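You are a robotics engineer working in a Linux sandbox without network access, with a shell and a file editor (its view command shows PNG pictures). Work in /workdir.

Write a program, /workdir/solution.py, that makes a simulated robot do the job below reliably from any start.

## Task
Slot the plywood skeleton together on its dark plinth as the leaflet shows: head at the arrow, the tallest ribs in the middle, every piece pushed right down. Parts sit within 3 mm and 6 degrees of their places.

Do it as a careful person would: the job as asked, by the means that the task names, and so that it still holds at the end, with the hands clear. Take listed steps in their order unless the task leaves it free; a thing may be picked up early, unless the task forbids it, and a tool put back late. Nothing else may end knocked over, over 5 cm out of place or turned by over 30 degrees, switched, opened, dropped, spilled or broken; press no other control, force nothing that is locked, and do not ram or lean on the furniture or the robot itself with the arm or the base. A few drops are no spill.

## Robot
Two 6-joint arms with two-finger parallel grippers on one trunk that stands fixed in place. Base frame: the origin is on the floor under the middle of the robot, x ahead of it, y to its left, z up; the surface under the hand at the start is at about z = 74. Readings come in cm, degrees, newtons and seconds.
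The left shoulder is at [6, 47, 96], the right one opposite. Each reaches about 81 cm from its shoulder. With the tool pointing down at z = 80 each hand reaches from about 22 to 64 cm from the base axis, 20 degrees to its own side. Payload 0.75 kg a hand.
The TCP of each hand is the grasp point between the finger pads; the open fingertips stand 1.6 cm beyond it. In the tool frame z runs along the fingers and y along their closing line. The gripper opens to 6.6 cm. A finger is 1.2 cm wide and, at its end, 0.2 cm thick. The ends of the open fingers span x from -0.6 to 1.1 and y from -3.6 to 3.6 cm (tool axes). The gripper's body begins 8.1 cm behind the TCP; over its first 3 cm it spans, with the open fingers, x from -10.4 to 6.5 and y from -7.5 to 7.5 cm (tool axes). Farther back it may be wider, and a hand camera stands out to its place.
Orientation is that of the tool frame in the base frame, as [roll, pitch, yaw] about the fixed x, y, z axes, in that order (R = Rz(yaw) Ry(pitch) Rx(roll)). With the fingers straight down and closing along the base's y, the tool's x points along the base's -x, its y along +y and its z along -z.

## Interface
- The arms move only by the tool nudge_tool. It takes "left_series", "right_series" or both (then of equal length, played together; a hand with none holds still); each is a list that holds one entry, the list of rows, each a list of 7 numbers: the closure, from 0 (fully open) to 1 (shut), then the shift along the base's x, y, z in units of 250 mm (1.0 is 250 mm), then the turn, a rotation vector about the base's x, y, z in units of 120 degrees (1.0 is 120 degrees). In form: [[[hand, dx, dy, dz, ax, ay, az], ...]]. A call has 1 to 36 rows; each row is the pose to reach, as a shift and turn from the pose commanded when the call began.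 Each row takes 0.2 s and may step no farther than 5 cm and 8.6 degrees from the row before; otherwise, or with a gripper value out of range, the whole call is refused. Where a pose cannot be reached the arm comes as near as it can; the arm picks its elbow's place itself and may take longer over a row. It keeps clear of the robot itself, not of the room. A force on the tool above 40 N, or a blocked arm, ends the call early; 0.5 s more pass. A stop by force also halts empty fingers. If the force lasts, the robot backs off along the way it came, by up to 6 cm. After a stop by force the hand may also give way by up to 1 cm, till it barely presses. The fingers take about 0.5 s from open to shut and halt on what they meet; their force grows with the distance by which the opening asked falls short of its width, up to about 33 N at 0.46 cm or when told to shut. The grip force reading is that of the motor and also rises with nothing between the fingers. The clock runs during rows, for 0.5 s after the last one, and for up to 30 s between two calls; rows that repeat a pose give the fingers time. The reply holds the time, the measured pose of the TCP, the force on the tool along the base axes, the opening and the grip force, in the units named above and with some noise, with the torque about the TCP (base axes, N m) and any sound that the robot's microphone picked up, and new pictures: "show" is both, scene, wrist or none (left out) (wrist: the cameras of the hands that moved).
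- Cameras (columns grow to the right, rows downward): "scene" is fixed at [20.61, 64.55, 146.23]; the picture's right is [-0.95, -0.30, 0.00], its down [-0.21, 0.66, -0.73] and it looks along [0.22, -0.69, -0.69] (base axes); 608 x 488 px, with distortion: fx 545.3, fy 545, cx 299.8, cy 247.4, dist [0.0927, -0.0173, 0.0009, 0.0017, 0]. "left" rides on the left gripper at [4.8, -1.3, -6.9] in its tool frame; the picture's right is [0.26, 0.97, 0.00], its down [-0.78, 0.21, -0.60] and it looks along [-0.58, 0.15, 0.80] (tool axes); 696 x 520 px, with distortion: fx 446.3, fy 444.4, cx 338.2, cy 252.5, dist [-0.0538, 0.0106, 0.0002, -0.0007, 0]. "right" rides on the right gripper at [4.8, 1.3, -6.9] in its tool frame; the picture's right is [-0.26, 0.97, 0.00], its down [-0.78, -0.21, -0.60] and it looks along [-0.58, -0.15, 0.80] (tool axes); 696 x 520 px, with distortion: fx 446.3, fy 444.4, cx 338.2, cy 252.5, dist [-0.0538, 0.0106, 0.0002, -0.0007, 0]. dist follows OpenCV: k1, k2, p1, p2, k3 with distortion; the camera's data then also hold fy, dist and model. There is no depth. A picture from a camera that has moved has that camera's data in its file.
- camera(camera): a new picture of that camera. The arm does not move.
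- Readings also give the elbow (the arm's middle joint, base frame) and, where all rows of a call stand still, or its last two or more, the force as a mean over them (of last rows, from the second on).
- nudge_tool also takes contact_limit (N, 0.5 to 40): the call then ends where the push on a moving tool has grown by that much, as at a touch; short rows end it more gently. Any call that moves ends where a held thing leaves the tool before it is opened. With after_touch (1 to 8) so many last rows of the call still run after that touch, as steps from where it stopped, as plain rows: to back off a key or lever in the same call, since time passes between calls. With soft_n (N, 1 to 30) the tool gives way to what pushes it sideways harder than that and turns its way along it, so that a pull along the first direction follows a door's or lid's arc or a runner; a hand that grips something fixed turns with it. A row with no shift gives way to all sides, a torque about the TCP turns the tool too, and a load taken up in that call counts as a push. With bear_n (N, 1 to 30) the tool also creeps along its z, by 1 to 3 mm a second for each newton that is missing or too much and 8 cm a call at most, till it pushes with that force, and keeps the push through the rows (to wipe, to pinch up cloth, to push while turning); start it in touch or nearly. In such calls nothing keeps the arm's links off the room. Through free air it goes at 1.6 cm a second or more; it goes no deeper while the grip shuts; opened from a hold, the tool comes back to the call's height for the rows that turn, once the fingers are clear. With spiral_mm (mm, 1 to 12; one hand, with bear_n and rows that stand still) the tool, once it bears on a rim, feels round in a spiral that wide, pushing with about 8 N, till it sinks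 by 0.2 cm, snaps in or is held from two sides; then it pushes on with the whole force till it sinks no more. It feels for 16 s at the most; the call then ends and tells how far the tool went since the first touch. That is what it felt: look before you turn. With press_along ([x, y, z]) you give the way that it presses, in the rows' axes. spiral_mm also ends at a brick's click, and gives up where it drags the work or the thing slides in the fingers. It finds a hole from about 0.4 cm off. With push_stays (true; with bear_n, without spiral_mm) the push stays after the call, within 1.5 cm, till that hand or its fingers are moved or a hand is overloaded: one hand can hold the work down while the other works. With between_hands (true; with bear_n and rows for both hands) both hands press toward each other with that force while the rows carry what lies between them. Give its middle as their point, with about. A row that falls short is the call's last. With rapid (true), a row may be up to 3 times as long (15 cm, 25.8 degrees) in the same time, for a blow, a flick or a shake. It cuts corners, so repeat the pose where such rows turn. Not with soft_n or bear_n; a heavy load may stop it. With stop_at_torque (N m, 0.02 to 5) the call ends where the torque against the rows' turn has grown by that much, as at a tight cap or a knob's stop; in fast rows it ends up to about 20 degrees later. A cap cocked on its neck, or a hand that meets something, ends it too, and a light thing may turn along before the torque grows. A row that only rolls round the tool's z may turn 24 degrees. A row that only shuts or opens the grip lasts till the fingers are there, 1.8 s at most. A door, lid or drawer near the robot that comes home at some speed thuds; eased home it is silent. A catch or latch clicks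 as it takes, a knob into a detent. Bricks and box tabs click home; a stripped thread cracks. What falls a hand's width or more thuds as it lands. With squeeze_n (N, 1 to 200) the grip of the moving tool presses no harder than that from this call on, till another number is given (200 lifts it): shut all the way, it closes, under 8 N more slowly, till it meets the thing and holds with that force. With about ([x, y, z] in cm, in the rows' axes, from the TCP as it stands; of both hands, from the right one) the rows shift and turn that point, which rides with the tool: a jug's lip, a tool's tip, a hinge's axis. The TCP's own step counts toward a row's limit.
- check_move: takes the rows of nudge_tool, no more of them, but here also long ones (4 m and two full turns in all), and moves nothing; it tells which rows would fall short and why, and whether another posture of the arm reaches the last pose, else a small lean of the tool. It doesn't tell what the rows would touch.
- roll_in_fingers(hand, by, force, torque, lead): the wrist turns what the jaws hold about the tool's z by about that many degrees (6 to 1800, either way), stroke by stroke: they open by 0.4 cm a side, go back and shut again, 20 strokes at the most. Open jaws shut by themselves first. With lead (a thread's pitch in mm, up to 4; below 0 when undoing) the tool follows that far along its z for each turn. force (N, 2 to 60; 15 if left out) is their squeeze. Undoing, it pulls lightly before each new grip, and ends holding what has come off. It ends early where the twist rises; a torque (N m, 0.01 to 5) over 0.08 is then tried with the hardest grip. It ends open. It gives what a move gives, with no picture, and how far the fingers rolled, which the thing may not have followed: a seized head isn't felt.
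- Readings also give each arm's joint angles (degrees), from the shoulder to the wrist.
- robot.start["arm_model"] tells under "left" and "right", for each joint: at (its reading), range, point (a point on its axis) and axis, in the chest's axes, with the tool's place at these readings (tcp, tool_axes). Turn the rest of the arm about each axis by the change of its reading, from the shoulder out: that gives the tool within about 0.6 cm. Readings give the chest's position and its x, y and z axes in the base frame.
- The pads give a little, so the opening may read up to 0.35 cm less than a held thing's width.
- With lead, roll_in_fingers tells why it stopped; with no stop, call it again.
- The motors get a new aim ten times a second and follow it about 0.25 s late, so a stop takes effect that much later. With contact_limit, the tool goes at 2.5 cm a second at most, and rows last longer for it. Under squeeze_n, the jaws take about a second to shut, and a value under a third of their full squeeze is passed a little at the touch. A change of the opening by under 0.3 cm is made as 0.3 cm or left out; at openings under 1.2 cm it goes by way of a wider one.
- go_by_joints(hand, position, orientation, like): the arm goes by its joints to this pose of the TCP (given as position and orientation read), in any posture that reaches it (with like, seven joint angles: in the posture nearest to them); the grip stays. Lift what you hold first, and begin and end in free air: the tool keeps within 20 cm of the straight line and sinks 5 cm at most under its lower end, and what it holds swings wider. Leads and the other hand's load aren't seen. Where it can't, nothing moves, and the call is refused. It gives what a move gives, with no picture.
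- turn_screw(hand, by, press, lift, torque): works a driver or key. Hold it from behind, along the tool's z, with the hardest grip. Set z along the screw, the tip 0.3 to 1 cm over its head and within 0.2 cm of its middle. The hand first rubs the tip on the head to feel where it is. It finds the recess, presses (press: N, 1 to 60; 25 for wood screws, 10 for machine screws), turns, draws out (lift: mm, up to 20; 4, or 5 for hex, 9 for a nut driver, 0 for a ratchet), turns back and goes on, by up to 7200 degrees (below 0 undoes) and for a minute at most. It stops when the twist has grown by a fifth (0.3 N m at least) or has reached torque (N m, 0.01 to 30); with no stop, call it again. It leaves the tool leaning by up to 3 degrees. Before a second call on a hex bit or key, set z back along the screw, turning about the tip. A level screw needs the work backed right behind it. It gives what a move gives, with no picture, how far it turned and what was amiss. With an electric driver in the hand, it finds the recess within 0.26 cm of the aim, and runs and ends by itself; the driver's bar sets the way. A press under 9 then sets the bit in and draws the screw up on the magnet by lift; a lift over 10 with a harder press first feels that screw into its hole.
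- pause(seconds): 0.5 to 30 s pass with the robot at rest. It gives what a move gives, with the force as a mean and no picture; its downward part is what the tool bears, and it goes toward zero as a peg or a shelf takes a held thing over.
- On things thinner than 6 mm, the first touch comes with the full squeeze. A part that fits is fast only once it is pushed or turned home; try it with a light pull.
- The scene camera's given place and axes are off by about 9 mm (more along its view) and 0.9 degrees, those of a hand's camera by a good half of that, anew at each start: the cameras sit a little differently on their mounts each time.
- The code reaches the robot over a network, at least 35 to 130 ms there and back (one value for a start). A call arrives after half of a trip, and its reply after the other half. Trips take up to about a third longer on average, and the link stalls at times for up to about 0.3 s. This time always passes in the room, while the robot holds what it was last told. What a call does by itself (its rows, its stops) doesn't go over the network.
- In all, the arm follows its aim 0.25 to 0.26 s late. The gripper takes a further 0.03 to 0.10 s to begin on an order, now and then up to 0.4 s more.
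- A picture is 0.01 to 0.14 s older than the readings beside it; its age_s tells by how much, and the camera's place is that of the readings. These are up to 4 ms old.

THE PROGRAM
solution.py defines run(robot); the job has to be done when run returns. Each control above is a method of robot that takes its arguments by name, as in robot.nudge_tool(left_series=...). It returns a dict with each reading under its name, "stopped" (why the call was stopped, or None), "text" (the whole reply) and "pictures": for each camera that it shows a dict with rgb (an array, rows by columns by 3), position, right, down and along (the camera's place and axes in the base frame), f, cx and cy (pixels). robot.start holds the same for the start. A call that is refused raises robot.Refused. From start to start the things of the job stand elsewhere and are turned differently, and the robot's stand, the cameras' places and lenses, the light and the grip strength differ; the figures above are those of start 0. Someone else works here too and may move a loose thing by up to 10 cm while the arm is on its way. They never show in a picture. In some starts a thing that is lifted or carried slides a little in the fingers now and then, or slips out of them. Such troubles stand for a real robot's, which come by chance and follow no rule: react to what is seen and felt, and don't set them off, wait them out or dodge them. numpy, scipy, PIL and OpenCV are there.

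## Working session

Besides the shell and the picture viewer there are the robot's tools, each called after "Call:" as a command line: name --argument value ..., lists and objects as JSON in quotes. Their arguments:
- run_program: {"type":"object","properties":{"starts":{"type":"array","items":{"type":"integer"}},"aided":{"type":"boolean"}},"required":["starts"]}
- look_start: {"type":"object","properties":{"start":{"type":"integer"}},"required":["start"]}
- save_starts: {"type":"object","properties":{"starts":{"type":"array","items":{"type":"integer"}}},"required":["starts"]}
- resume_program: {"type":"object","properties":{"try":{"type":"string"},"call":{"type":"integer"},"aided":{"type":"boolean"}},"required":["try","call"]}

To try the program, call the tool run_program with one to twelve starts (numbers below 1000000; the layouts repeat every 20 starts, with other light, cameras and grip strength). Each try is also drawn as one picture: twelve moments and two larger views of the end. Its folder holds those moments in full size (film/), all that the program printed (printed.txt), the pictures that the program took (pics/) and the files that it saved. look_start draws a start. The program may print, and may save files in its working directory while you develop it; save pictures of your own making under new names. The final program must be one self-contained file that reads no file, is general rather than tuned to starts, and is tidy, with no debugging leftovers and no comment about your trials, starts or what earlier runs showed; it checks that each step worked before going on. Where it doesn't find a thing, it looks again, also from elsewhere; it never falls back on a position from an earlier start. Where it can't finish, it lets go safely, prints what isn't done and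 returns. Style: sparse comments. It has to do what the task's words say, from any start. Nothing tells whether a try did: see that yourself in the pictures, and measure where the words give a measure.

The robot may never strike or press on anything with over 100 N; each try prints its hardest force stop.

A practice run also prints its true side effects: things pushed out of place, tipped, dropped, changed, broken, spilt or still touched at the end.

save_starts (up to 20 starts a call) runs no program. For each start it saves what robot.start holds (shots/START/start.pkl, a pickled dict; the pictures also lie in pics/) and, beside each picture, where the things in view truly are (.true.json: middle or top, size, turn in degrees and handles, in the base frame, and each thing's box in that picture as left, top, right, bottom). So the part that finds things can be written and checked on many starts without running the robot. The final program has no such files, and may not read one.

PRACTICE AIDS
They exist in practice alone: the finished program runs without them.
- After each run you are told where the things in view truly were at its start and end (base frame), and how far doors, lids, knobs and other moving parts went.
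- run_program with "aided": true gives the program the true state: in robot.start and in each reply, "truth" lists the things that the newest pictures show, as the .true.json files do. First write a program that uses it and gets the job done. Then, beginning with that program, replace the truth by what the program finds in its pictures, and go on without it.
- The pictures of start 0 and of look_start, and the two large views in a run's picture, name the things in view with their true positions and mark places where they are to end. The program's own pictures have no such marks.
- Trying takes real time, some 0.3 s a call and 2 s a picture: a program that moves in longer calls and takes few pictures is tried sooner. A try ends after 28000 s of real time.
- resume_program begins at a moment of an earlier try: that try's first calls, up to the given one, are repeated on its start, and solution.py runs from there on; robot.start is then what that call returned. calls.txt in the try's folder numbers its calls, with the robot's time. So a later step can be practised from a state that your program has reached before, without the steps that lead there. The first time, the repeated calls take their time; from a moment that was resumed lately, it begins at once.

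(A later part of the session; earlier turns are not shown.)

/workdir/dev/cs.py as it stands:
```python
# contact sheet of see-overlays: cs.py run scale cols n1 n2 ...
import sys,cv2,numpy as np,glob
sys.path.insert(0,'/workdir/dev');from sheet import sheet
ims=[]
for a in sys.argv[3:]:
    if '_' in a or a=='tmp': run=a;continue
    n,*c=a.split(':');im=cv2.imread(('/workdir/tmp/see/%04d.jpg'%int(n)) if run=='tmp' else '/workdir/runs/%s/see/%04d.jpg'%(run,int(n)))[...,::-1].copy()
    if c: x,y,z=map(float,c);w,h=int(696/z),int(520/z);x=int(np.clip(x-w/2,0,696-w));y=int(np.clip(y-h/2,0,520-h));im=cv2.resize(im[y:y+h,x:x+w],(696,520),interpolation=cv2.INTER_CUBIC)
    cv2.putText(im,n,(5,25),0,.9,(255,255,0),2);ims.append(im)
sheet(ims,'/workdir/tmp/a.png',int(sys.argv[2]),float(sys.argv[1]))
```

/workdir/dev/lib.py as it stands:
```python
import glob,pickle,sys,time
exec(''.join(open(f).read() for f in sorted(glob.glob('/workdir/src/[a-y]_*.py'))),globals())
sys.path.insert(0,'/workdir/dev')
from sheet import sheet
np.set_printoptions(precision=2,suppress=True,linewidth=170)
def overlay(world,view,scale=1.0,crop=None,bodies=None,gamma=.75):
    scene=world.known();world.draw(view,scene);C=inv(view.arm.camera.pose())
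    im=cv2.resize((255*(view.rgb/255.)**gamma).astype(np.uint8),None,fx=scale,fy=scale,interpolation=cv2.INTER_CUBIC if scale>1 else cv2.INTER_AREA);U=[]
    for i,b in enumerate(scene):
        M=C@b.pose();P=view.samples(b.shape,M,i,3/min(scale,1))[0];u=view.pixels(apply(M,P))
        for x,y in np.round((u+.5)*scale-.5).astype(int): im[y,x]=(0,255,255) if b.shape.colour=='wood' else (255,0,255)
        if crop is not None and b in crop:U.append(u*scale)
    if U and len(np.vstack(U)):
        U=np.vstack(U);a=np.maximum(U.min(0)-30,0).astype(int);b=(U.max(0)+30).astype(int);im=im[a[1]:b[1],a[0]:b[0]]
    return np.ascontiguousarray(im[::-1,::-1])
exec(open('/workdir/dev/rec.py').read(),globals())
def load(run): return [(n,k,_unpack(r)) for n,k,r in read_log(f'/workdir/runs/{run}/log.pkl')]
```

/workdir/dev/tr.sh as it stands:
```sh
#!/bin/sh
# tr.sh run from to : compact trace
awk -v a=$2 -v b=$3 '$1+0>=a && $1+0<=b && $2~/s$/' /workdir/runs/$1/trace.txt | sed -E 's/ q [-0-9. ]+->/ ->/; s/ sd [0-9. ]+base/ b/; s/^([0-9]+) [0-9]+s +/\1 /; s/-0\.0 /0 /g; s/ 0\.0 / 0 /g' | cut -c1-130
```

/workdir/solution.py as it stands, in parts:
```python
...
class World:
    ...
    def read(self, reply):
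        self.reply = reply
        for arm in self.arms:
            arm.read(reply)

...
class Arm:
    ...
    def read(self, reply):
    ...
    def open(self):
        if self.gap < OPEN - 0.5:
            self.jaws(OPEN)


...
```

```bash
cd /workdir && cat dev/mk.sh && dev/mk.sh && python -c "import ast;ast.parse(open('solution.py').read())" && wc solution.py && cat dev/strays.py && cat dev/state.py && df -h . | tail -1
```

```text
#!/bin/sh
cd /workdir; cat src/[a-y]_*.py dev/rec.py dev/dump.py dev/trace.py > solution.py; for x in "$@"; do echo "$x" >> solution.py; done; python -m py_compile solution.py
  2164  13006 104338 solution.py
exec(open('/workdir/dev/state.py').read())
ims=[]
for arg in sys.argv[1:]:
    run,n=arg.split(':');n=int(n)
    S=read_states(run);nm=[s['n'] for s in S if s['tag']=='name' and s['n']>n][0];st=[s['n'] for s in S if s['tag']=='stock' and s['n']<nm][-1]
    job,_=state(run,nm,'name');w=job.world;views=views_of(job,st+1,nm)
    racked=[p for p in job.loose() if not p.parent and p is not job.spine]
    name_parts(w,views,job.racks,racked)
    for part in job.loose():
        if part.parent: continue
        t0=time.time();wood=stray_wood(w,views);t1=time.time();poses=stray_poses(wood,part.shape);t2=time.time()
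        print(run,part.name,len(views),'cells',(wood>.3).sum(),'t %.1f %.1f'%(t1-t0,t2-t1))
        poses=[w.table.pose()@T for T in poses];mid=np.array([0,0,part.shape.height/2])
        for T in poses[:4]: print('   ',apply(T,mid),T[:3,1],T[:3,2])
        ok=find_at(w,views,part,job.plinth,poses,SEATED*(4,4,2,3,3,3));print('  found',ok,'%.1f'%(time.time()-t2))
        if ok:
            T=part.pose();bv=best_views(w,views,part.shape,T,6);print('  =>',apply(T,mid),T[:3,1],T[:3,2],'vote',weigh(w,bv,part))
            for v in recalled(w,bv[:3]):
                im=overlay(w,v);u=v.size-1-v.pixels(apply(inv(v.arm.camera.pose())@T,mid));x,y=np.clip(u-150,0,v.size-300).astype(int);ims.append(im[y:y+300,x:x+300])
    _cache.clear()
sheet(ims,'/workdir/tmp/a.png',6,.8)
exec(open('/workdir/dev/lib.py').read(),globals())
exec(open('/workdir/dev/dump.py').read(),globals())
_cache={}
def state(run,n,tag=None):
    """job as dumped after call n (tag see/plan/stow/...); with the view of call n+1 if that is a picture"""
    if run not in _cache: _cache[run]=read_log(f'/workdir/runs/{run}/log.pkl'),read_states(run)
    log,S=_cache[run];S=[s for s in S if s['n']<=n and tag in (None,s['tag'])][-1];n=S['n']
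    class Rb: start=_unpack(log[0][2])
    job=Job(Rb);w=job.world;job.log=log;job.n=n
    _restore(job,S,next(e[2] for e in log[n::-1] if 'left_position' in e[2]))
    if n+1<len(log) and log[n+1][0]=='camera':
        side=log[n+1][1]['camera'];return job,w.look(w.arms[side=='right'],_unpack(log[n+1][2])['pictures'][side])
    return job,None
def views_of(job,a,b):
    """the pictures of calls a..b"""
    w=job.world;out=[];now=w.reply
    for i in range(a,min(b+1,len(job.log))):
        if job.log[i][0]=='camera':
            w.read(next(e[2] for e in job.log[i::-1] if 'left_position' in e[2]));side=job.log[i][1]['camera']
            out.append(w.look(w.arms[side=='right'],_unpack(job.log[i][2])['pictures'][side]));out[-1].n=i
    w.read(now);return out
/dev/vda        252G   14G   68G  17% /
```

Call:
run_program --starts '[90,91,76,77,78,79,80]'

```text
start 90: the program ran to its end; ended at 1866 s after 840 calls; force stops 0; side effects: none; picture: runs/031_start90/film.png
truly, at the start (base frame, cm): dark plinth middle [48.8, -6.3, 74.7], turned -95.0 degrees; pair of legs middle [32.4, -8.4, 78.0], turned -94.0 degrees; pair of legs middle [34.9, -20.5, 78.0], turned -92.0 degrees; backbone middle [60.0, -12.3, 77.0], turned -93.0 degrees; shortest rib middle [33.7, 9.6, 78.0], turned -94.0 degrees; short rib middle [34.5, -34.9, 78.9], turned -92.0 degrees; tall rib middle [32.9, -1.2, 79.8], turned -94.0 degrees; tallest rib middle [34.2, 16.8, 80.7], turned -94.0 degrees; tallest rib middle [34.7, -27.7, 80.7], turned -92.0 degrees; tall rib middle [34.4, -38.5, 79.8], turned -92.0 degrees; short rib middle [33.2, 2.4, 78.9], turned -94.0 degrees; shortest rib middle [32.7, -4.8, 78.0], turned -94.0 degrees; tail bone middle [33.9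, 13.2, 76.5], turned -94.0 degrees; tail bone middle [34.6, -31.3, 76.5], turned -92.0 degrees; neck crosspiece middle [34.8, -24.1, 75.9], turned -92.0 degrees; skull half middle [33.4, 6.0, 76.3], turned -4.0 degrees
truly, at the end (base frame, cm): dark plinth middle [48.8, -6.3, 74.7], turned -95.0 degrees; pair of legs middle [49.6, 2.6, 78.0], turned -95.0 degrees; pair of legs middle [48.0, -15.3, 78.0], turned -95.0 degrees; backbone middle [48.7, -7.5, 80.8], turned -95.0 degrees; shortest rib middle [33.7, 9.6, 78.0], turned -94.0 degrees; short rib middle [32.9, -1.2, 78.9], turned -94.0 degrees; tall rib middle [48.6, -9.3, 83.3], turned -95.0 degrees; tallest rib middle [48.9, -5.3, 84.2], turned -95.0 degrees; tallest rib middle [48.7, -7.3, 84.2], turned -95.0 degrees; tall rib middle [34.8, -20.5, 79.8], turned -92.0 degrees; short rib middle [33.2, 2.4, 78.9], turned -94.0 degrees; shortest rib middle [32.7, -4.8, 78.0], turned -94.0 degrees; tail bone middle [33.9, 13.2, 76.5], turned -94.0 degrees; tail bone middle [34.6, -31.3, 76.5], turned -92.0 degrees; neck crosspiece middle [34.8, -24.1, 75.9], turned -92.0 degrees; skull half middle [33.4, 6.0, 76.3], turned -4.0 degrees
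209 Trouble: the right arm finds no free way.
277 Trouble: the right arm finds no free way.
344 Trouble: the right arm finds no free way.
410 Trouble: the right arm finds no free way.
479 Trouble: the right arm finds no free way.
548 Trouble: the right arm finds no free way.
616 Trouble: the right arm finds no free way.
682 Trouble: the right arm finds no free way.
752 Trouble: the right arm finds no free way.
819 Trouble: the right arm finds no free way.
840 Not done: the tall rib is not in its place; the short rib is not in its place; the short rib is not in its place; the shortest rib is not in its place; the shortest rib is not in its place; the tail bone is not in its place; the tail bone is not in its place; the neck crosspiece is not in its place; the skull half is not in its place; the skull half is not in its place.
real 1653 cpu 368 p1 p1 b1 A1 A1 B1 B1 B1 B1 B1 B1 B1 B1 B1 B1 B1 B1 B1 B1 B1 B1 B1 B1 B1 B1 B1

start 91: the program ran to its end; ended at 1013 s after 608 calls; force stops 0; side effects: none; picture: runs/031_start91/film.png
truly, at the start (base frame, cm): dark plinth middle [48.1, -12.0, 74.7], turned -82.0 degrees; pair of legs middle [32.9, -5.4, 78.0], turned -89.0 degrees; pair of legs middle [34.7, -12.2, 78.0], turned -98.0 degrees; backbone middle [59.8, -4.4, 77.0], turned -82.0 degrees; shortest rib middle [32.5, 12.6, 78.0], turned -89.0 degrees; short rib middle [32.7, -26.5, 78.9], turned -98.0 degrees; tall rib middle [32.7, 1.8, 79.8], turned -89.0 degrees; tallest rib middle [32.4, 19.7, 80.7], turned -89.0 degrees; tallest rib middle [33.7, -19.3, 80.7], turned -98.0 degrees; tall rib middle [32.2, -30.0, 79.8], turned -98.0 degrees; short rib middle [32.6, 5.4, 78.9], turned -89.0 degrees; shortest rib middle [32.8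, -1.8, 78.0], turned -89.0 degrees; tail bone middle [32.4, 16.2, 76.5], turned -89.0 degrees; tail bone middle [33.2, -22.9, 76.5], turned -98.0 degrees; neck crosspiece middle [34.2, -15.8, 75.9], turned -98.0 degrees; skull half middle [32.5, 9.0, 76.3], turned 1.0 degrees
truly, at the end (base frame, cm): dark plinth middle [48.1, -12.0, 74.7], turned -82.0 degrees; pair of legs middle [49.4, -20.9, 78.0], turned -82.0 degrees; pair of legs middle [46.8, -3.0, 78.0], turned -82.0 degrees; backbone middle [48.3, -13.2, 80.8], turned -82.0 degrees; shortest rib middle [47.1, -5.0, 81.5], turned -82.0 degrees; short rib middle [48.8, -16.9, 82.4], turned -82.0 degrees; tall rib middle [48.6, -14.9, 83.3], turned -82.0 degrees; tallest rib middle [48.0, -11.0, 84.2], turned -82.0 degrees; tallest rib middle [48.3, -13.0, 84.2], turned -82.0 degrees; tall rib middle [47.7, -9.0, 83.3], turned -82.0 degrees; short rib middle [47.4, -7.0, 82.4], turned -82.0 degrees; shortest rib middle [49.1, -18.9, 81.5], turned -82.0 degrees; tail bone middle [49.8, -23.4, 81.2], turned -82.0 degrees; tail bone middle [50.1, -25.8, 80.2], turned -82.0 degrees; neck crosspiece middle [46.2, 1.3, 82.6], turned -82.0 degrees; skull half middle [44.7, 2.3, 83.3], turned -82.0 degrees
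608 The skeleton is complete.
real 998 cpu 162 p1 p1 b1 A1 A1 B1 B1 C1 C1 D1 D1 D1 t1 t1 t1 n1 n1 s1 s1 s1

start 76: the program ran to its end; ended at 988 s after 560 calls; force stops 0; side effects: none; picture: runs/031_start76/film.png
truly, at the start (base frame, cm): dark plinth middle [42.6, -4.6, 74.7], turned -100.0 degrees; pair of legs middle [27.9, 6.4, 78.0], turned -87.0 degrees; pair of legs middle [28.2, -4.8, 78.0], turned -94.0 degrees; backbone middle [54.4, 0.1, 77.0], turned -97.0 degrees; shortest rib middle [26.9, 24.4, 78.0], turned -87.0 degrees; short rib middle [27.1, -19.1, 78.9], turned -94.0 degrees; tall rib middle [27.5, 13.6, 79.8], turned -87.0 degrees; tallest rib middle [26.5, 31.6, 80.7], turned -87.0 degrees; tallest rib middle [27.6, -12.0, 80.7], turned -94.0 degrees; tall rib middle [26.8, -22.7, 79.8], turned -94.0 degrees; short rib middle [27.3, 17.2, 78.9], turned -87.0 degrees; shortest rib middle [27.7, 10.0, 78.0], turned -87.0 degrees; tail bone middle [26.7, 28.0, 76.5], turned -87.0 degrees; tail bone middle [27.4, -15.6, 76.5], turned -94.0 degrees; neck crosspiece middle [27.9, -8.4, 75.9], turned -94.0 degrees; skull half middle [27.0, 20.8, 76.3], turned 3.0 degrees
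truly, at the end (base frame, cm): dark plinth middle [42.6, -4.6, 74.7], turned -100.0 degrees; pair of legs middle [44.1, 4.3, 78.0], turned -100.0 degrees; pair of legs middle [41.1, -13.5, 78.0], turned -100.0 degrees; backbone middle [42.4, -5.8, 80.8], turned -100.0 degrees; shortest rib middle [41.4, -11.5, 81.5], turned 77.0 degrees; short rib middle [41.8, -9.6, 82.4], turned -100.0 degrees; tall rib middle [43.1, -1.7, 83.3], turned -100.0 degrees; tallest rib middle [42.8, -3.6, 84.2], turned -100.0 degrees; tallest rib middle [42.5, -5.6, 84.2], turned -100.0 degrees; tall rib middle [42.1, -7.6, 83.3], turned -100.0 degrees; short rib middle [43.5, 0.3, 82.4], turned -100.0 degrees; shortest rib middle [43.8, 2.3, 81.5], turned 80.0 degrees; tail bone middle [40.7, -16.0, 81.2], turned -100.0 degrees; tail bone middle [40.2, -18.4, 80.2], turned -100.0 degrees; neck crosspiece middle [44.9, 8.6, 82.6], turned -98.0 degrees; skull half middle [43.6, 10.0, 83.3], turned -98.0 degrees
560 The skeleton is complete.
real 973 cpu 159 p1 p2 b1 A1 A1 B1 B1 C1 C1 D1 D1 t1 t1 t1 n1 s1 s1 s1

start 77: the program ran to its end; ended at 1145 s after 639 calls; force stops 0; side effects: none; picture: runs/031_start77/film.png
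truly, at the start (base frame, cm): dark plinth middle [43.9, 1.1, 74.7], turned -94.0 degrees; pair of legs middle [30.7, 7.1, 78.0], turned -84.0 degrees; pair of legs middle [28.1, -0.7, 78.0], turned -92.0 degrees; backbone middle [55.8, 6.8, 77.0], turned -91.0 degrees; shortest rib middle [28.9, 25.0, 78.0], turned -84.0 degrees; short rib middle [27.5, -15.1, 78.9], turned -92.0 degrees; tall rib middle [30.0, 14.3, 79.8], turned -84.0 degrees; tallest rib middle [28.1, 32.2, 80.7], turned -84.0 degrees; tallest rib middle [27.8, -7.9, 80.7], turned -92.0 degrees; tall rib middle [27.4, -18.7, 79.8], turned -92.0 degrees; short rib middle [29.6, 17.9, 78.9], turned -84.0 degrees; shortest rib middle [30.3, 10.7, 78.0], turned -84.0 degrees; tail bone middle [28.5, 28.6, 76.5], turned -84.0 degrees; tail bone middle [27.6, -11.5, 76.5], turned -92.0 degrees; neck crosspiece middle [27.9, -4.3, 75.9], turned -92.0 degrees; skull half middle [29.2, 21.4, 76.3], turned 6.0 degrees
truly, at the end (base frame, cm): dark plinth middle [43.9, 1.1, 74.7], turned -94.0 degrees; pair of legs middle [43.2, -7.9, 78.0], turned -94.0 degrees; pair of legs middle [44.6, 10.1, 78.0], turned -94.0 degrees; backbone middle [43.8, -0.1, 80.8], turned -95.0 degrees; shortest rib middle [43.3, -5.9, 81.5], turned 86.0 degrees; short rib middle [43.5, -3.9, 82.4], turned -95.0 degrees; tall rib middle [44.1, 4.1, 83.3], turned -95.0 degrees; tallest rib middle [43.8, 0.1, 84.2], turned -95.0 degrees; tallest rib middle [44.0, 2.1, 84.2], turned -95.0 degrees; tall rib middle [43.7, -1.9, 83.3], turned -95.0 degrees; short rib middle [44.3, 6.0, 82.4], turned -95.0 degrees; shortest rib middle [44.4, 8.0, 81.5], turned -95.0 degrees; tail bone middle [43.0, -10.5, 81.2], turned -95.0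 degrees; tail bone middle [42.8, -12.9, 80.2], turned -95.0 degrees; neck crosspiece middle [44.9, 14.4, 82.6], turned -94.0 degrees; skull half middle [46.4, 15.5, 83.3], turned -94.0 degrees
157 Trouble: the left arm finds no free way.
639 The skeleton is complete.
real 1084 cpu 186 p1 p1 b1 A1 A0 A1 A1 B1 B1 C1 C1 D1 D1 t1 t1 t1 n1 s1 s1 s1

start 78: the program ran to its end; ended at 935 s after 561 calls; force stops 0; side effects: none; picture: runs/031_start78/film.png
truly, at the start (base frame, cm): dark plinth middle [47.5, 2.0, 74.7], turned -98.0 degrees; pair of legs middle [32.2, 8.5, 78.0], turned -90.0 degrees; pair of legs middle [32.2, 0.4, 78.0], turned -91.0 degrees; backbone middle [59.3, 3.3, 77.0], turned -93.0 degrees; shortest rib middle [32.2, 26.5, 78.0], turned -90.0 degrees; short rib middle [31.9, -14.0, 78.9], turned -91.0 degrees; tall rib middle [32.2, 15.7, 79.8], turned -90.0 degrees; tallest rib middle [32.2, 33.7, 80.7], turned -90.0 degrees; tallest rib middle [32.1, -6.8, 80.7], turned -91.0 degrees; tall rib middle [31.8, -17.6, 79.8], turned -91.0 degrees; short rib middle [32.2, 19.3, 78.9], turned -90.0 degrees; shortest rib middle [32.2, 12.1, 78.0], turned -90.0 degrees; tail bone middle [32.2, 30.1, 76.5], turned -90.0 degrees; tail bone middle [32.0, -10.4, 76.5], turned -91.0 degrees; neck crosspiece middle [32.1, -3.2, 75.9], turned -91.0 degrees; skull half middle [32.1, 22.9, 76.3], turned 0.0 degrees
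truly, at the end (base frame, cm): dark plinth middle [47.5, 2.0, 74.7], turned -98.0 degrees; pair of legs middle [46.3, -6.9, 78.0], turned -98.0 degrees; pair of legs middle [48.8, 10.9, 78.0], turned -98.0 degrees; backbone middle [47.4, 0.8, 80.8], turned -98.0 degrees; shortest rib middle [48.5, 8.9, 81.5], turned -98.0 degrees; short rib middle [46.8, -2.9, 82.4], turned -98.0 degrees; tall rib middle [48.0, 5.0, 83.3], turned -98.0 degrees; tallest rib middle [47.7, 3.0, 84.2], turned -98.0 degrees; tallest rib middle [47.4, 1.1, 84.2], turned -98.0 degrees; tall rib middle [47.1, -0.9, 83.3], turned -98.0 degrees; short rib middle [48.3, 7.0, 82.4], turned -97.0 degrees; shortest rib middle [46.5, -4.9, 81.5], turned -97.0 degrees; tail bone middle [45.9, -9.4, 81.2], turned -98.0 degrees; tail bone middle [45.6, -11.8, 80.2], turned -98.0 degrees; neck crosspiece middle [49.4, 15.3, 82.6], turned -98.0 degrees; skull half middle [48.2, 16.7, 83.3], turned -98.0 degrees
561 The skeleton is complete.
real 935 cpu 146 p1 p1 b1 A1 A1 B1 B1 C1 C1 D1 D1 t1 t1 t1 n1 s1 s1 s1

start 79: the program ran to its end; ended at 1874 s after 954 calls; force stops 0; side effects: none; picture: runs/031_start79/film.png
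truly, at the start (base frame, cm): dark plinth middle [42.2, -6.1, 74.7], turned -82.0 degrees; pair of legs middle [28.8, -5.3, 78.0], turned -86.0 degrees; pair of legs middle [27.0, -19.9, 78.0], turned -87.0 degrees; backbone middle [56.1, -8.4, 77.0], turned -102.0 degrees; shortest rib middle [27.5, 12.6, 78.0], turned -86.0 degrees; short rib middle [27.8, -34.3, 78.9], turned -87.0 degrees; tall rib middle [28.3, 1.9, 79.8], turned -86.0 degrees; tallest rib middle [27.0, 19.8, 80.7], turned -86.0 degrees; tallest rib middle [27.4, -27.1, 80.7], turned -87.0 degrees; tall rib middle [28.1, -37.9, 79.8], turned -87.0 degrees; short rib middle [28.0, 5.5, 78.9], turned -86.0 degrees; shortest rib middle [28.5, -1.7, 78.0], turned -86.0 degrees; tail bone middle [27.2, 16.2, 76.5], turned -86.0 degrees; tail bone middle [27.6, -30.7, 76.5], turned -87.0 degrees; neck crosspiece middle [27.2, -23.5, 75.9], turned -87.0 degrees; skull half middle [27.7, 9.0, 76.3], turned 4.0 degrees
truly, at the end (base frame, cm): dark plinth middle [42.2, -6.1, 74.7], turned -83.0 degrees; pair of legs middle [43.3, -15.1, 78.0], turned -83.0 degrees; pair of legs middle [41.0, 2.8, 78.0], turned -83.0 degrees; backbone middle [42.3, -7.3, 80.8], turned -83.0 degrees; shortest rib middle [41.2, 0.8, 81.5], turned 97.0 degrees; short rib middle [42.8, -11.1, 82.4], turned -83.0 degrees; tall rib middle [42.5, -9.1, 83.3], turned -83.0 degrees; tallest rib middle [42.0, -5.1, 84.2], turned -83.0 degrees; tallest rib middle [42.3, -7.1, 84.2], turned -83.0 degrees; tall rib middle [41.8, -3.2, 83.3], turned -83.0 degrees; short rib middle [41.5, -1.2, 82.4], turned -83.0 degrees; shortest rib middle [43.1, -13.1, 81.5], turned -82.0 degrees; tail bone middle [43.7, -17.7, 81.2],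 turned -83.0 degrees; tail bone middle [44.0, -20.0, 80.2], turned -83.0 degrees; neck crosspiece middle [40.5, 6.8, 83.4], turned -77.0 degrees; skull half middle [41.6, 8.3, 82.8], turned -76.0 degrees
22 Trouble: a rack was not found.
643 Trouble: the skull half does not go in.
702 Trouble: the neck crosspiece was not found.
738 Trouble: the neck crosspiece was not found.
774 Trouble: the neck crosspiece was not found.
811 Trouble: the neck crosspiece was not found.
847 Trouble: the neck crosspiece was not found.
883 Trouble: the neck crosspiece was not found.
917 Trouble: the neck crosspiece was not found.
953 Trouble: the neck crosspiece was not found.
954 Not done: the neck crosspiece is not in its place; the skull half is not in its place; the skull half is not in its place.
real 1691 cpu 298 p1 p1 b'1 A1 A1 B1 B1 C1 C1 D1 D1 t1 t1 t1 n1 n1 s1 s1 s'3 s1

start 80: the program ran to its end; ended at 999 s after 556 calls; force stops 0; side effects: none; picture: runs/031_start80/film.png
truly, at the start (base frame, cm): dark plinth middle [47.2, -5.7, 74.7], turned -96.0 degrees; pair of legs middle [32.9, 1.0, 78.0], turned -89.0 degrees; pair of legs middle [33.2, -9.5, 78.0], turned -94.0 degrees; backbone middle [59.1, -8.3, 77.0], turned -88.0 degrees; shortest rib middle [32.4, 19.0, 78.0], turned -89.0 degrees; short rib middle [32.3, -23.9, 78.9], turned -94.0 degrees; tall rib middle [32.7, 8.2, 79.8], turned -89.0 degrees; tallest rib middle [32.3, 26.2, 80.7], turned -89.0 degrees; tallest rib middle [32.7, -16.7, 80.7], turned -94.0 degrees; tall rib middle [32.1, -27.5, 79.8], turned -94.0 degrees; short rib middle [32.6, 11.8, 78.9], turned -89.0 degrees; shortest rib middle [32.8, 4.6, 78.0], turned -89.0 degrees; tail bone middle [32.3, 22.6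, 76.5], turned -89.0 degrees; tail bone middle [32.5, -20.3, 76.5], turned -94.0 degrees; neck crosspiece middle [33.0, -13.1, 75.9], turned -94.0 degrees; skull half middle [32.5, 15.4, 76.3], turned 1.0 degrees
truly, at the end (base frame, cm): dark plinth middle [47.2, -5.7, 74.7], turned -96.0 degrees; pair of legs middle [48.1, 3.3, 78.0], turned -96.0 degrees; pair of legs middle [46.3, -14.6, 78.0], turned -96.0 degrees; backbone middle [47.1, -6.8, 80.8], turned -96.0 degrees; shortest rib middle [47.9, 1.3, 81.5], turned -96.0 degrees; short rib middle [46.7, -10.6, 82.4], turned -95.0 degrees; tall rib middle [47.5, -2.7, 83.3], turned -96.0 degrees; tallest rib middle [47.3, -4.6, 84.2], turned -96.0 degrees; tallest rib middle [47.1, -6.6, 84.2], turned -96.0 degrees; tall rib middle [46.9, -8.6, 83.3], turned -95.0 degrees; short rib middle [47.7, -0.7, 82.4], turned -93.0 degrees; shortest rib middle [46.5, -12.6, 81.5], turned -96.0 degrees; tail bone middle [46.1, -17.2, 81.2], turned -96.0 degrees; tail bone middle [45.9, -19.6, 80.2], turned -96.0 degrees; neck crosspiece middle [48.5, 7.7, 82.6], turned -96.0 degrees; skull half middle [47.2, 9.0, 83.3], turned -95.0 degrees
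556 The skeleton is complete.
real 973 cpu 151 p1 p1 b1 A1 A1 B1 B1 C1 C1 D1 D1 t1 t1 t1 n1 n1 s1 s1 s1
```

```bash
cd /workdir && dev/tr.sh 031_start90 175 290 | cut -c1-220 | head -120
```

```text
179 gap 1.30 1.4 0 0.5 |0.0 0 0.0
179 PUT plinth 3.0 0.0
180 mv17 lag -0.4 0.7 -0.2 -> -0.5 0.6 42.6 |0.0 0.1 -0.0
182 vantage yaw -13 dip 28 dist 29 of 10
183 see r 98--879 err -2.9 1.0 40.3 |-0.4 0.3 0.1 b 48.66 -6.69 -95.2
184 see l 9898998 err -3.1 1.1 39.7 |-0.3 0.3 0 b 48.64 -6.64 -95.2
185 mv1 lag -0.7 1.5 -0.5 -> -0.8 1.4 32.0 |0 -0.1 0.1
186 see r 97--999 err -0.4 1.3 31.9 |-0.1 -0.1 0.1 b 48.64 -6.64 -95.2
187 see l 9899896 err -0.5 0.8 32.0 |0.2 -0.1 0.2 b 48.64 -6.62 -95.2
188 mv1 lag 0.1 -0.4 -1.3 -> 0 -0.4 30.7 |0.0 0.2 0.1
189 mv5 lag 0.3 -0.3 -0.1 -> 0.2 -0.3 17.4 |-0.2 0.2 0.0
190 see l 9888898 err 0.2 0.1 17.2 |-0.5 0.1 -0.2 b 48.63 -6.59 -95.2
191 mv6 lag 0.6 0.7 -1.1 -> 0.4 0.8 -0.1 |0.1 0 -0.2
192 see l 988X998 err -0.1 0 0 |0.1 -0.3 -0.3 b 48.67 -6.55 -95.3
193 mv1 lag 0.4 0.8 2.9 -> 0.4 1.1 -0.1 |0.4 -0.6 -0.4
196 see l 9798799 err -0.5 -0.4 0.5 |-0.1 -0.7 -0.3 b 48.63 -6.61 -95.3
196 PICK tall rib R w1.4(0.0,7.1)t15 c1.4
199 see r 9999-9
204 gap 1.30 0.5 0 0.9 |0 0.2 -0.0
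204 PUT plinth -3.0 0.0
206 mv18 lag 0.1 -1.7 0.6 -> -29.0 -33.5 133.7 |-0.2 0.2 -0.1
207 vantage yaw -50 dip 28 dist 29 of 10
208 see r 99--99-9 err -29.4 -30.5 133.9 |0 0 0.1 b 48.67 -6.71 -95.3
209 see l 99998998 err -29.3 -30.1 133.7 |-0.2 0.1 -0.1 b 48.69 -6.69 -95.2
209 PRINT Trouble: the right arm finds no free way.
209 STOW
210 PUT rack 0 -5.4
212 mv13 lag -2.0 1.1 0.3 -> -2.1 3.7 24.2 |10.3 0.1 0.2
213 vantage yaw -41 dip 42 dist 34 of 17
214 see r 999--99 err -2.4 3.1 23.2 |10.3 0.2 0.3 b 33.18 3.79 -3.8
215 see l 8998988 err -2.5 3.2 23.0 |10.2 0.2 0.4 b 33.18 3.84 -3.9
216 mv1 lag -0.1 -0.6 0.5 -> -0.2 2.1 14.0 |10.0 0.1 0.2
217 see r 999--99 err -0.5 2.1 13.8 |10.1 0.1 0.1 b 33.19 3.84 -3.9
218 see l 9989989 err -0.5 2.1 13.6 |10.0 0.1 0.1 b 33.19 3.86 -3.9
219 mv1 lag 0 -0.4 0 -> 0.3 2.1 13.0 |9.9 -0.1 -0.3
220 mv5 lag 0.7 0.8 2.2 -> 0.8 -2.8 6.7 |10.3 -0.1 0.1
221 see l 9999999 err 0.6 -0.2 7.6 |11.9 -0.1 0 b 33.21 3.87 -3.8
222 mv14 lag 0.4 -1.2 0 -> 0.8 -2.4 -0.5 |-0.1 -0.2 0.1
223 see l 9899999 err 0.8 0.8 0.2 |2.3 -0.2 -0.2 b 33.18 3.86 -3.9
224 mv3 lag 1.3 0.7 3.1 -> 1.7 1.2 0.1 |0.3 -0.3 -0.1
227 see l 8998998 err 1.5 0 -0.5 |0 0.2 0.1 b 33.16 3.88 -3.9
227 STOCK
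250 CHECK faults [] worst 0.6 0.3 0.3 |0.2 0.1 0.5 at [5 2 4 2 5 5]
250 find_at tall rib False
266 names views 17 margin [180 180 197] least [105 181 199]
266 racks ['ntCs+', 'DBCs+Dt'] [np.float64(0.9705882352941176), np.float64(0.9852941176470589)]
266 STOW
266 PICK tall rib R w1.4(0.0,7.1)t15 c1.4
268 see r 999--99
273 gap 1.32 0 0 0.3 |0 -0.1 0.0
273 PUT plinth -3.0 0.0
274 mv12 lag -0.7 0.1 -0.5 -> -29.8 -31.5 132.4 |-0.4 0.1 0.1
275 vantage yaw -50 dip 28 dist 29 of 10
276 see r 99--99-9 err -28.9 -31.2 132.6 |-0.1 0 0 b 48.69 -6.66 -95.3
277 see l 99998999 err -28.9 -31.2 132.3 |-0.2 0 0 b 48.70 -6.64 -95.2
277 PRINT Trouble: the right arm finds no free way.
277 STOW
278 PUT rack 0 -5.4
280 mv13 lag -0.5 1.4 -0.1 -> -0.6 4.2 24.0 |10.2 0 0.3
281 vantage yaw -41 dip 42 dist 34 of 16
282 see r 99-9-99 err -1.7 4.0 23.1 |10.2 0.2 0.4 b 33.19 3.80 -3.9
283 see l 9989998 err -1.8 4.0 22.9 |10.0 0.2 0.5 b 33.19 3.85 -3.9
284 mv1 lag -0.1 0.4 -0.3 -> -0.2 3.1 13.2 |10.0 0 -0.1
285 see r 99-9-99 err -0.3 3.0 13.1 |10.1 0 -0.1 b 33.20 3.85 -3.9
286 see l 9989999 err -0.4 3.1 12.7 |9.9 0 -0.1 b 33.20 3.85 -3.9
287 mv5 lag -0.6 2.5 2.4 -> -0.7 -1.4 7.0 |10.2 0 -0.1
288 see l 8999999 err -0.6 -0.3 7.5 |10.8 0.1 0.1 b 33.18 3.84 -3.9
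289 mv14 lag 0.5 -1.1 0.4 -> 0.7 -2.4 -0.2 |-0.2 0 -0.2
290 see l 9999989 err 0.4 0.3 -0.1 |1.8 0.1 -0.4 b 33.17 3.86 -3.9
```

```bash
cd /workdir && dev/tr.sh 031_start79 505 660 | cut -c1-220 | head -170
```

```text
505 see r 97-9887887-7--9 err 0.4 0.6 27.8 |0.3 0.3 0.2 sunk -0.4 b 41.46 -5.92 -82.5
506 mv4 lag -0.5 -0.5 0.1 -> -0.5 -0.4 17.6 |0.3 0 -0.0
507 see r 97-9888888-7--9 err -0.6 -0.3 18.0 |0.6 0.1 0 sunk 0 b 41.46 -5.92 -82.5
509 mv3 lag 0.1 0 -1.0 -> 0.1 0.1 6.4 |0.1 0 -0.2
510 see r 97-9887887-8--9 err 0.2 0.3 5.9 |0.5 0 0.2 sunk -0.3 b 41.45 -5.92 -82.5
511 mv1 lag 0 0.4 -0.8 -> 0.1 0.4 4.6 |0.3 0.1 0.2
512 see r 97-9888888-8--9 err 0 0.3 4.9 |0.3 0.1 0.2 sunk -0.4 b 41.49 -5.91 -82.5
513 mv1 lag 0.3 -0.1 1.1 -> 0.2 -0.2 4.6 |0.0 0 0.5
514 see r 97-9888877-8--9 err 0.1 -0.2 4.2 |-0.1 0.1 0.3 sunk -0.2 b 41.44 -5.94 -82.5
515 mv1 lag -0.6 1.1 -0.7 -> -0.4 1.1 0.8 |0.3 0.2 0.2
516 see r 97-9888887-8--8 err -0.3 0.3 0.5 |0.3 0.4 0.2 sunk -0.3 b 41.44 -5.94 -82.5
519 see r 97-9887888-7--8 err 0.2 0.2 -0.2 |0.4 0.2 0.1 sunk -0.3 b 41.43 -5.94 -82.6
519 PICK skull half L w0.6(-1.3,2.0)t5 c0.6
523 see l 78
528 gap 0.49 -0.3 0 0 |0.0 0.3 0.0
528 PUT plinth -13.4 1.4
529 mv21 lag 0.4 0.3 -0.6 -> -0.1 0.4 38.7 |0 -0.2 -0.1
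530 vantage yaw 17 dip 28 dist 28 of 12
531 see l 99-9----------89 err -1.0 -0.8 36.6 |-0.1 -0.2 -0.1 sunk 0 b 41.50 -5.93 -82.6
532 see r 97-978988--8--88 err -1.0 -0.7 36.1 |0 -0.2 0 sunk 0 b 41.50 -5.91 -82.6
533 mv1 lag -0.3 0.8 -1.6 -> -0.8 -0.2 26.9 |-0.1 0.3 0.0
534 see l 98-8----------99 err -0.4 -0.2 27.2 |-0.1 0.3 -0.1 sunk 0 b 41.49 -5.89 -82.5
535 see r 97-987888--8--88 err 0.3 0.1 27.2 |-0.1 0.2 0 sunk 0.1 b 41.50 -5.89 -82.5
536 mv4 lag 0.1 -0.5 0 -> 0.5 0.1 17.5 |0.2 -0.2 -0.2
537 see r 97-988888--8--89 err -0.1 -0.1 16.9 |0.1 0.2 0.4 sunk -0.2 b 41.50 -5.89 -82.6
539 mv3 lag 0.2 -0.4 0.6 -> 0.4 0.1 8.1 |0.0 0.3 0.4
540 see r 97-988888--8--98 err 0.2 0.5 7.4 |-0.1 0.5 0.6 sunk -0.9 b 41.52 -5.89 -82.6
541 mv1 lag 0.7 -0.4 0.4 -> 0.5 0.6 6.0 |0.0 0.3 0.6
542 see r 97-988888--7--98 err 0.1 0.7 6.3 |0.0 0.2 0.4 sunk -0.8 b 41.51 -5.88 -82.6
543 mv1 lag 0.4 0.3 0.1 -> -0.2 0.4 3.7 |0.0 0.2 0.3
544 see r 97-988888--7--98 err -0.2 0.7 3.7 |0.1 0.1 0.3 sunk -0.6 b 41.48 -5.90 -82.6
545 mv1 lag 0 1.0 -2.5 -> -1.0 0 -1.1 |-0.2 0.5 0.3
546 see r 97-988888--8--89 err -0.1 0.4 -0.6 |-0.5 0.9 0.8 sunk -0.3 b 41.50 -5.89 -82.5
549 see r 97-989888--8--88 err -0.1 0 -0.5 |-1.6 -4.0 1.2 sunk -0.6 b 41.54 -5.88 -82.6
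549 PICK skull half R w0.6(-1.3,2.0)t0 c0.2
552 see r 78
557 gap 0.49 -1.1 0 -1.0 |0.0 0 0.0
557 PUT rack 1.2 -9.0
558 mv18 lag -1.1 -1.5 -2.0 -> -1.2 1.2 21.9 |9.7 0 0.2
560 vantage yaw -105 dip 28 dist 27 of 16
561 see r 87 err -2.0 0.6 20.6 |9.7 0.2 0.2 b 27.11 7.46 4.2
562 see l 98 err -1.8 0.6 20.1 |9.7 0.1 0.2 b 27.19 7.47 4.1
563 mv1 lag -0.7 -0.6 -1.1 -> -0.8 2.2 12.3 |9.8 0.3 0.2
564 see r 78 err -0.8 2.5 12.3 |9.8 0.3 0.3 b 27.19 7.46 4.1
565 see l 98 err -0.7 2.5 12.1 |9.9 0.2 0.2 b 27.19 7.46 4.1
566 mv1 lag -0.1 -0.2 -2.0 -> -0.2 2.5 11.0 |10.0 0.1 -0.2
567 mv1 lag -0.3 -0.8 -1.5 -> -0.4 1.9 11.5 |9.8 0.1 -0.1
568 mv1 lag 0.4 0.2 -0.4 -> 0.4 2.9 12.6 |9.9 -0.1 0.1
569 mv5 lag -0.6 3.6 2.3 -> -0.4 -0.2 6.9 |10.6 -0.1 0.0
570 see l 98 err -0.2 0 7.6 |10.4 0 -0.3 b 27.19 7.45 4.1
571 mv14 lag -1.1 0.5 0.4 -> -1.4 -0.4 -0.1 |0 0.1 -0.1
572 see l 97 err -1.0 0.3 0.1 |0.6 0.2 0.1 b 27.18 7.43 4.2
573 mv2 lag -0.7 0.5 3.0 -> -0.7 0.6 0 |0.1 0.1 0.1
576 see l 98 err -1.1 -0.4 -0.3 |0.2 0.1 -0.4 b 27.17 7.44 4.1
576 PICK skull half L w0.6(-1.3,2.0)t5 c0.6
579 see l 78
584 gap 0.49 -0.3 0 -0.2 |0.0 -0.1 0.0
584 PUT plinth -13.4 -1.4
585 mv22 lag 0.4 1.3 0 -> -1.3 0.6 39.1 |0.0 -0.1 -0.0
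587 vantage yaw 99 dip 42 dist 35 of 13
588 see l 99-9---98--8--989 err -2.0 -0.8 36.3 |0.1 -0.1 0 sunk -0.8 b 41.56 -5.90 -82.6
589 see r 99-878-65--X--989 err -2.1 -0.6 36.2 |-0.1 0.1 0.2 sunk -0.5 b 41.52 -5.86 -82.6
590 mv1 lag 0.4 0.9 -0.7 -> -0.8 0.5 27.8 |0.1 0.1 -0.0
591 see l 98-9---99--9--899 err -0.7 0.8 27.6 |0.3 0.1 -0.1 sunk -0.7 b 41.51 -5.86 -82.6
592 see r 99-878-66--5--976 err -0.9 0.8 27.4 |0.2 0.3 -0.1 sunk -0.5 b 41.53 -5.88 -82.6
593 mv1 lag 0 -0.8 -0.7 -> 0.8 -0.2 27.4 |0 -0.1 -0.1
594 mv1 lag -0.3 -0.3 -0.4 -> 0.3 -0.3 27.6 |-0.1 0 0.2
595 mv4 lag 0.6 -1.3 0.7 -> 1.4 0.4 18.2 |0 -0.2 0.0
596 see r 99-878-65--X--786 err 5.8 0.2 25.2 |0.1 -10.0 1.2 sunk -0.6 b 41.52 -5.88 -82.6
597 mv4 lag 0.6 -1.0 0 -> 1.1 0.3 16.5 |0.1 -9.8 1.1
598 mv1 lag 0.6 -0.9 0.6 -> 1.0 0.3 16.1 |0.1 -9.9 1.1
599 mv1 lag 0.5 -1.0 1.1 -> 1.1 0 16.2 |0.0 -10.0 1.1
601 mv3 lag 0.2 -0.1 -2.6 -> 0.8 0.1 26.3 |-0.1 -9.8 1.6
603 vantage yaw 19 dip 28 dist 28 of 14
604 see l 97-9---98--9--XX9 err -2.0 0.6 25.5 |0.9 -0.7 0.3 sunk -0.7 b 41.58 -5.87 -82.6
605 see r 97-9979878-8--XX8 err -1.6 0.8 25.6 |0.6 -1.0 0.2 sunk -0.9 b 41.50 -5.85 -82.5
606 mv1 lag -0.2 -0.6 -0.6 -> 0.6 -0.2 27.9 |0.1 0 0.1
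607 see l 97-8----8--9--XX9 err 0.3 0.8 28.1 |0 0 0.1 sunk -0.8 b 41.49 -5.86 -82.6
608 see r 97-9877878-8--XX9 err 0.3 0.9 27.7 |0.0 0 0.1 sunk -0.7 b 41.49 -5.87 -82.6
609 mv1 lag -0.1 -1.0 0 -> 0.9 -0.2 28.0 |0.0 0.2 0.0
610 mv1 lag -0.2 -1.1 -1.0 -> 1.1 -0.3 27.0 |0.0 0.1 -0.1
611 mv1 lag -0.7 -0.1 -1.2 -> 0 -0.7 26.8 |0.0 0.1 -0.1
612 mv1 lag 0.5 -0.9 1.6 -> 1.0 0.4 29.6 |0.1 0 0.1
613 mv1 lag 1.0 -0.1 0.4 -> 0.2 1.0 28.4 |0 -0.1 0.0
614 mv4 lag 0.5 0 -0.3 -> 0.1 0.2 17.3 |0.1 -0.2 0.0
615 see r 97-9988879-7--X-7 err 0.4 0.7 17.1 |0 -0.2 0.3 sunk -0.6 b 41.48 -5.88 -82.5
617 mv3 lag 0.7 -0.8 1.7 -> 0.8 0.3 9.2 |0.2 -0.1 0.3
618 see r 97-8978888-7--X-8 err -0.5 0.8 14.1 |0.2 -7.8 0.7 sunk -1.0 b 41.46 -5.91 -82.6
620 mv4 lag 0.2 -0.1 -2.9 -> -0.6 0.9 26.0 |-0.1 -7.4 0.7
622 vantage yaw 59 dip 42 dist 35 of 13
623 see l 96-8---97--8--XX8 err 1.9 0.9 33.0 |0.5 -8.1 0.5 sunk -0.5 b 41.49 -5.87 -82.5
624 see r 97-6889869-8--X68 err 3.0 1.3 27.3 |0.4 -8.5 0.5 sunk -6.4 b 41.50 -5.85 -82.5
625 mv3 lag -0.2 -0.3 0 -> 0.3 -0.1 28.5 |0.2 0 0.1
626 see l 9X------8--8--XX7 err 0.2 -0.5 28.8 |0 -0.1 -0.2 sunk -6.3 b 41.52 -5.86 -82.5
627 see r 97-7889859-7--X68 err 0 -0.2 28.6 |-0.1 -0.4 -0.1 sunk -6.4 b 41.52 -5.87 -82.5
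628 mv4 lag 0.4 -0.7 -1.0 -> 0.7 0 16.5 |0 -0.2 0.2
629 see r 97-7878869-7--XX8 err 0.4 0.1 16.5 |-0.4 -1.3 0.1 sunk -6.6 b 41.47 -5.86 -82.6
631 mv3 lag 1.1 -1.1 1.9 -> 1.2 0.6 9.5 |0.2 -1.4 -0.1
632 see r 96-67788X9-6--XX8 err 1.3 0 9.3 |0.5 -3.2 0.2 sunk -6.8 b 41.45 -5.88 -82.8
633 mv2 lag -0.3 -1.4 2.4 -> 1.4 -0.8 7.9 |0.1 -3.3 0.1
634 see r 96-7889869-7--XX9 err 1.0 -0.1 9.0 |0.5 -4.9 0.1 sunk -6.6 b 41.42 -5.93 -83.1
635 mv2 lag 0.4 -0.6 1.1 -> 0.7 0.1 4.6 |0.3 -4.8 -0.0
636 see r 97-6878869-7--XX9 err -1.3 -0.4 8.3 |0.6 -15.2 0.6 sunk -7.3 b 41.41 -5.92 -83.1
637 mv3 lag 0.7 0 5.5 -> 0.1 0.7 7.0 |0.1 -15.0 0.2
638 see r 97-7878869-7--XX8 err -1.1 -0.3 8.5 |0.3 -18.6 0.6 sunk -7.5 b 41.38 -5.98 -83.6
639 mv4 lag -0.6 0.5 -3.1 -> -0.5 -0.3 14.4 |0.1 -18.3 0.6
640 see r 97-X778869-7--X58 err 0.3 -0.2 12.3 |-0.5 -19.2 -0.6 sunk -10.0 b 41.55 -5.80 -82.4
642 mv4 lag 0.1 -0.1 -3.2 -> 1.0 0.2 25.7 |-0.6 -19.0 -0.5
643 PRINT Trouble: the skull half does not go in.
643 STOW
644 PUT rack 1.2 12.6
645 mv16 lag -0.1 -0.6 -0.6 -> 0.5 -3.2 22.6 |-10.1 0.3 0.2
646 vantage yaw 92 dip 28 dist 27 of 7
647 see l 78 err -2.7 -1.9 21.9 |-9.7 0.1 0.3 b 27.22 7.38 4.1
648 see r 98 err -2.8 -1.9 21.7 |-9.8 0 0.3 b 27.20 7.45 4.2
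649 mv1 lag -0.4 -0.6 -0.9 -> -0.4 -3.2 12.6 |-9.7 -0.2 0.2
650 see l 88 err 0 -3.2 12.5 |-9.7 -0.2 0.3 b 27.18 7.45 4.2
651 see r X9 err 1.0 -4.9 9.9 |-12.2 0.5 0.9 b 27.18 7.45 4.2
652 mv1 lag -1.4 -0.4 -3.0 -> -1.5 -3.0 9.9 |-9.6 0.3 0.1
653 mv1 lag -0.6 0.4 -2.8 -> -0.7 -2.1 10.1 |-9.6 0.4 0.3
654 mv1 lag -0.6 0.4 -2.6 -> -0.7 -2.1 10.3 |-9.6 0.4 0.2
655 mv1 lag -0.6 0.4 -2.5 -> -0.6 -2.2 10.4 |-9.7 0.4 0.2
656 mv1 lag -1.0 0.7 -2.7 -> -1.0 -1.9 10.3 |-9.5 0.3 -0.3
657 mv5 lag 0.7 -5.0 0.7 -> 0.4 -1.0 5.3 |-10.2 0 0.5
658 see r 99 err -1.2 0.6 7.5 |-8.2 -0.6 -0.4 b 27.22 7.34 3.9
659 mv14 lag 0.7 -0.6 -0.3 -> 0.8 0 -0.8 |0 -0.1 -0.1
660 see r 97 err 1.0 0.1 -0.5 |1.9 0.1 -0.1 b 27.21 7.40 3.9
```

```bash
cd /workdir && ls runs/031_start79/see | sed -n '1,400p' | tr '\n' ' ' | tail -c 900; python dev/cs.py 0.55 4 031_start79 546 549 588 589 591 592 596 604 605 615 618 624
```

```text
0394.jpg 0396.jpg 0398.jpg 0401.jpg 0403.jpg 0412.jpg 0413.jpg 0415.jpg 0416.jpg 0420.jpg 0422.jpg 0426.jpg 0429.jpg 0438.jpg 0439.jpg 0441.jpg 0442.jpg 0448.jpg 0451.jpg 0453.jpg 0455.jpg 0457.jpg 0460.jpg 0464.jpg 0472.jpg 0473.jpg 0475.jpg 0476.jpg 0483.jpg 0485.jpg 0489.jpg 0492.jpg 0501.jpg 0502.jpg 0504.jpg 0505.jpg 0507.jpg 0510.jpg 0512.jpg 0514.jpg 0516.jpg 0519.jpg 0523.jpg 0531.jpg 0532.jpg 0534.jpg 0535.jpg 0537.jpg 0540.jpg 0542.jpg 0544.jpg 0546.jpg 0549.jpg 0552.jpg 0561.jpg 0562.jpg 0564.jpg 0565.jpg 0570.jpg 0572.jpg 0576.jpg 0579.jpg 0588.jpg 0589.jpg 0591.jpg 0592.jpg 0596.jpg 0604.jpg 0605.jpg 0607.jpg 0608.jpg 0615.jpg 0618.jpg 0623.jpg 0624.jpg 0626.jpg 0627.jpg 0629.jpg 0632.jpg 0634.jpg 0636.jpg 0638.jpg 0640.jpg 0647.jpg 0648.jpg 0650.jpg 0651.jpg 0658.jpg 0660.jpg 0664.jpg 9000.jpg 9001.jpg 9002.jpg 9003.jpg 9004.jpg 9005.jpg 9006.jpg 9007.jpg 9008.jpg 9009.jpg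 
```

View /workdir/tmp/a.png

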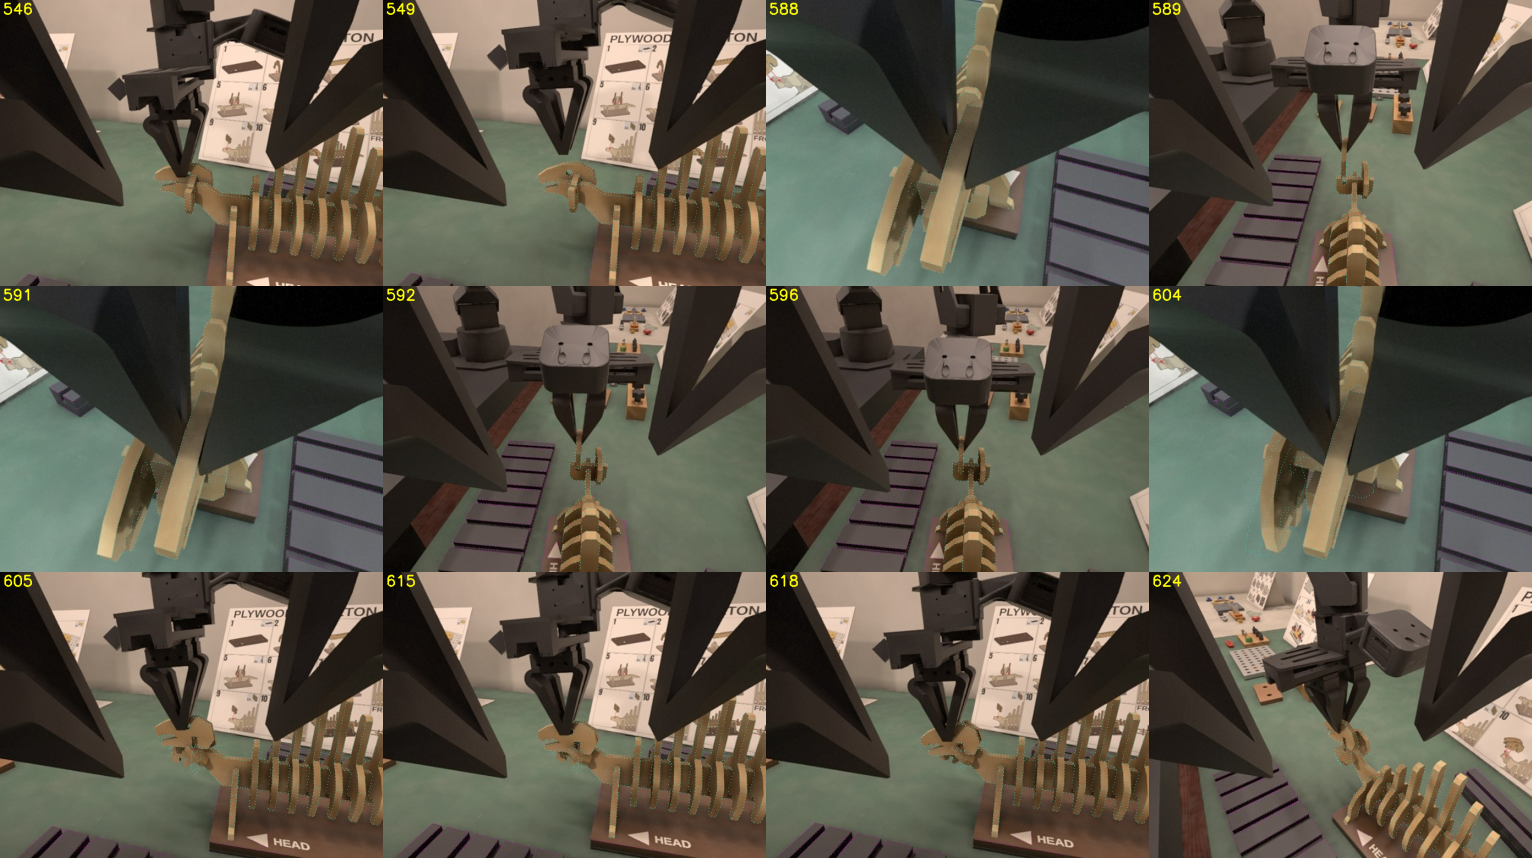

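```bash
cd /workdir && cat dev/cs.py; python dev/cs.py 0.7 3 031_start79 589:370:330:3 592:370:330:3 596:370:330:3 605:350:320:3 615:350:320:3 618:350:320:3 591:300:380:2 604:300:380:2 549:350:330:3
```

```text
# contact sheet of see-overlays: cs.py run scale cols n1 n2 ...
import sys,cv2,numpy as np,glob
sys.path.insert(0,'/workdir/dev');from sheet import sheet
ims=[]
for a in sys.argv[3:]:
    if '_' in a or a=='tmp': run=a;continue
    n,*c=a.split(':');im=cv2.imread(('/workdir/tmp/see/%04d.jpg'%int(n)) if run=='tmp' else '/workdir/runs/%s/see/%04d.jpg'%(run,int(n)))[...,::-1].copy()
    if c: x,y,z=map(float,c);w,h=int(696/z),int(520/z);x=int(np.clip(x-w/2,0,696-w));y=int(np.clip(y-h/2,0,520-h));im=cv2.resize(im[y:y+h,x:x+w],(696,520),interpolation=cv2.INTER_CUBIC)
    cv2.putText(im,n,(5,25),0,.9,(255,255,0),2);ims.append(im)
sheet(ims,'/workdir/tmp/a.png',int(sys.argv[2]),float(sys.argv[1]))
```

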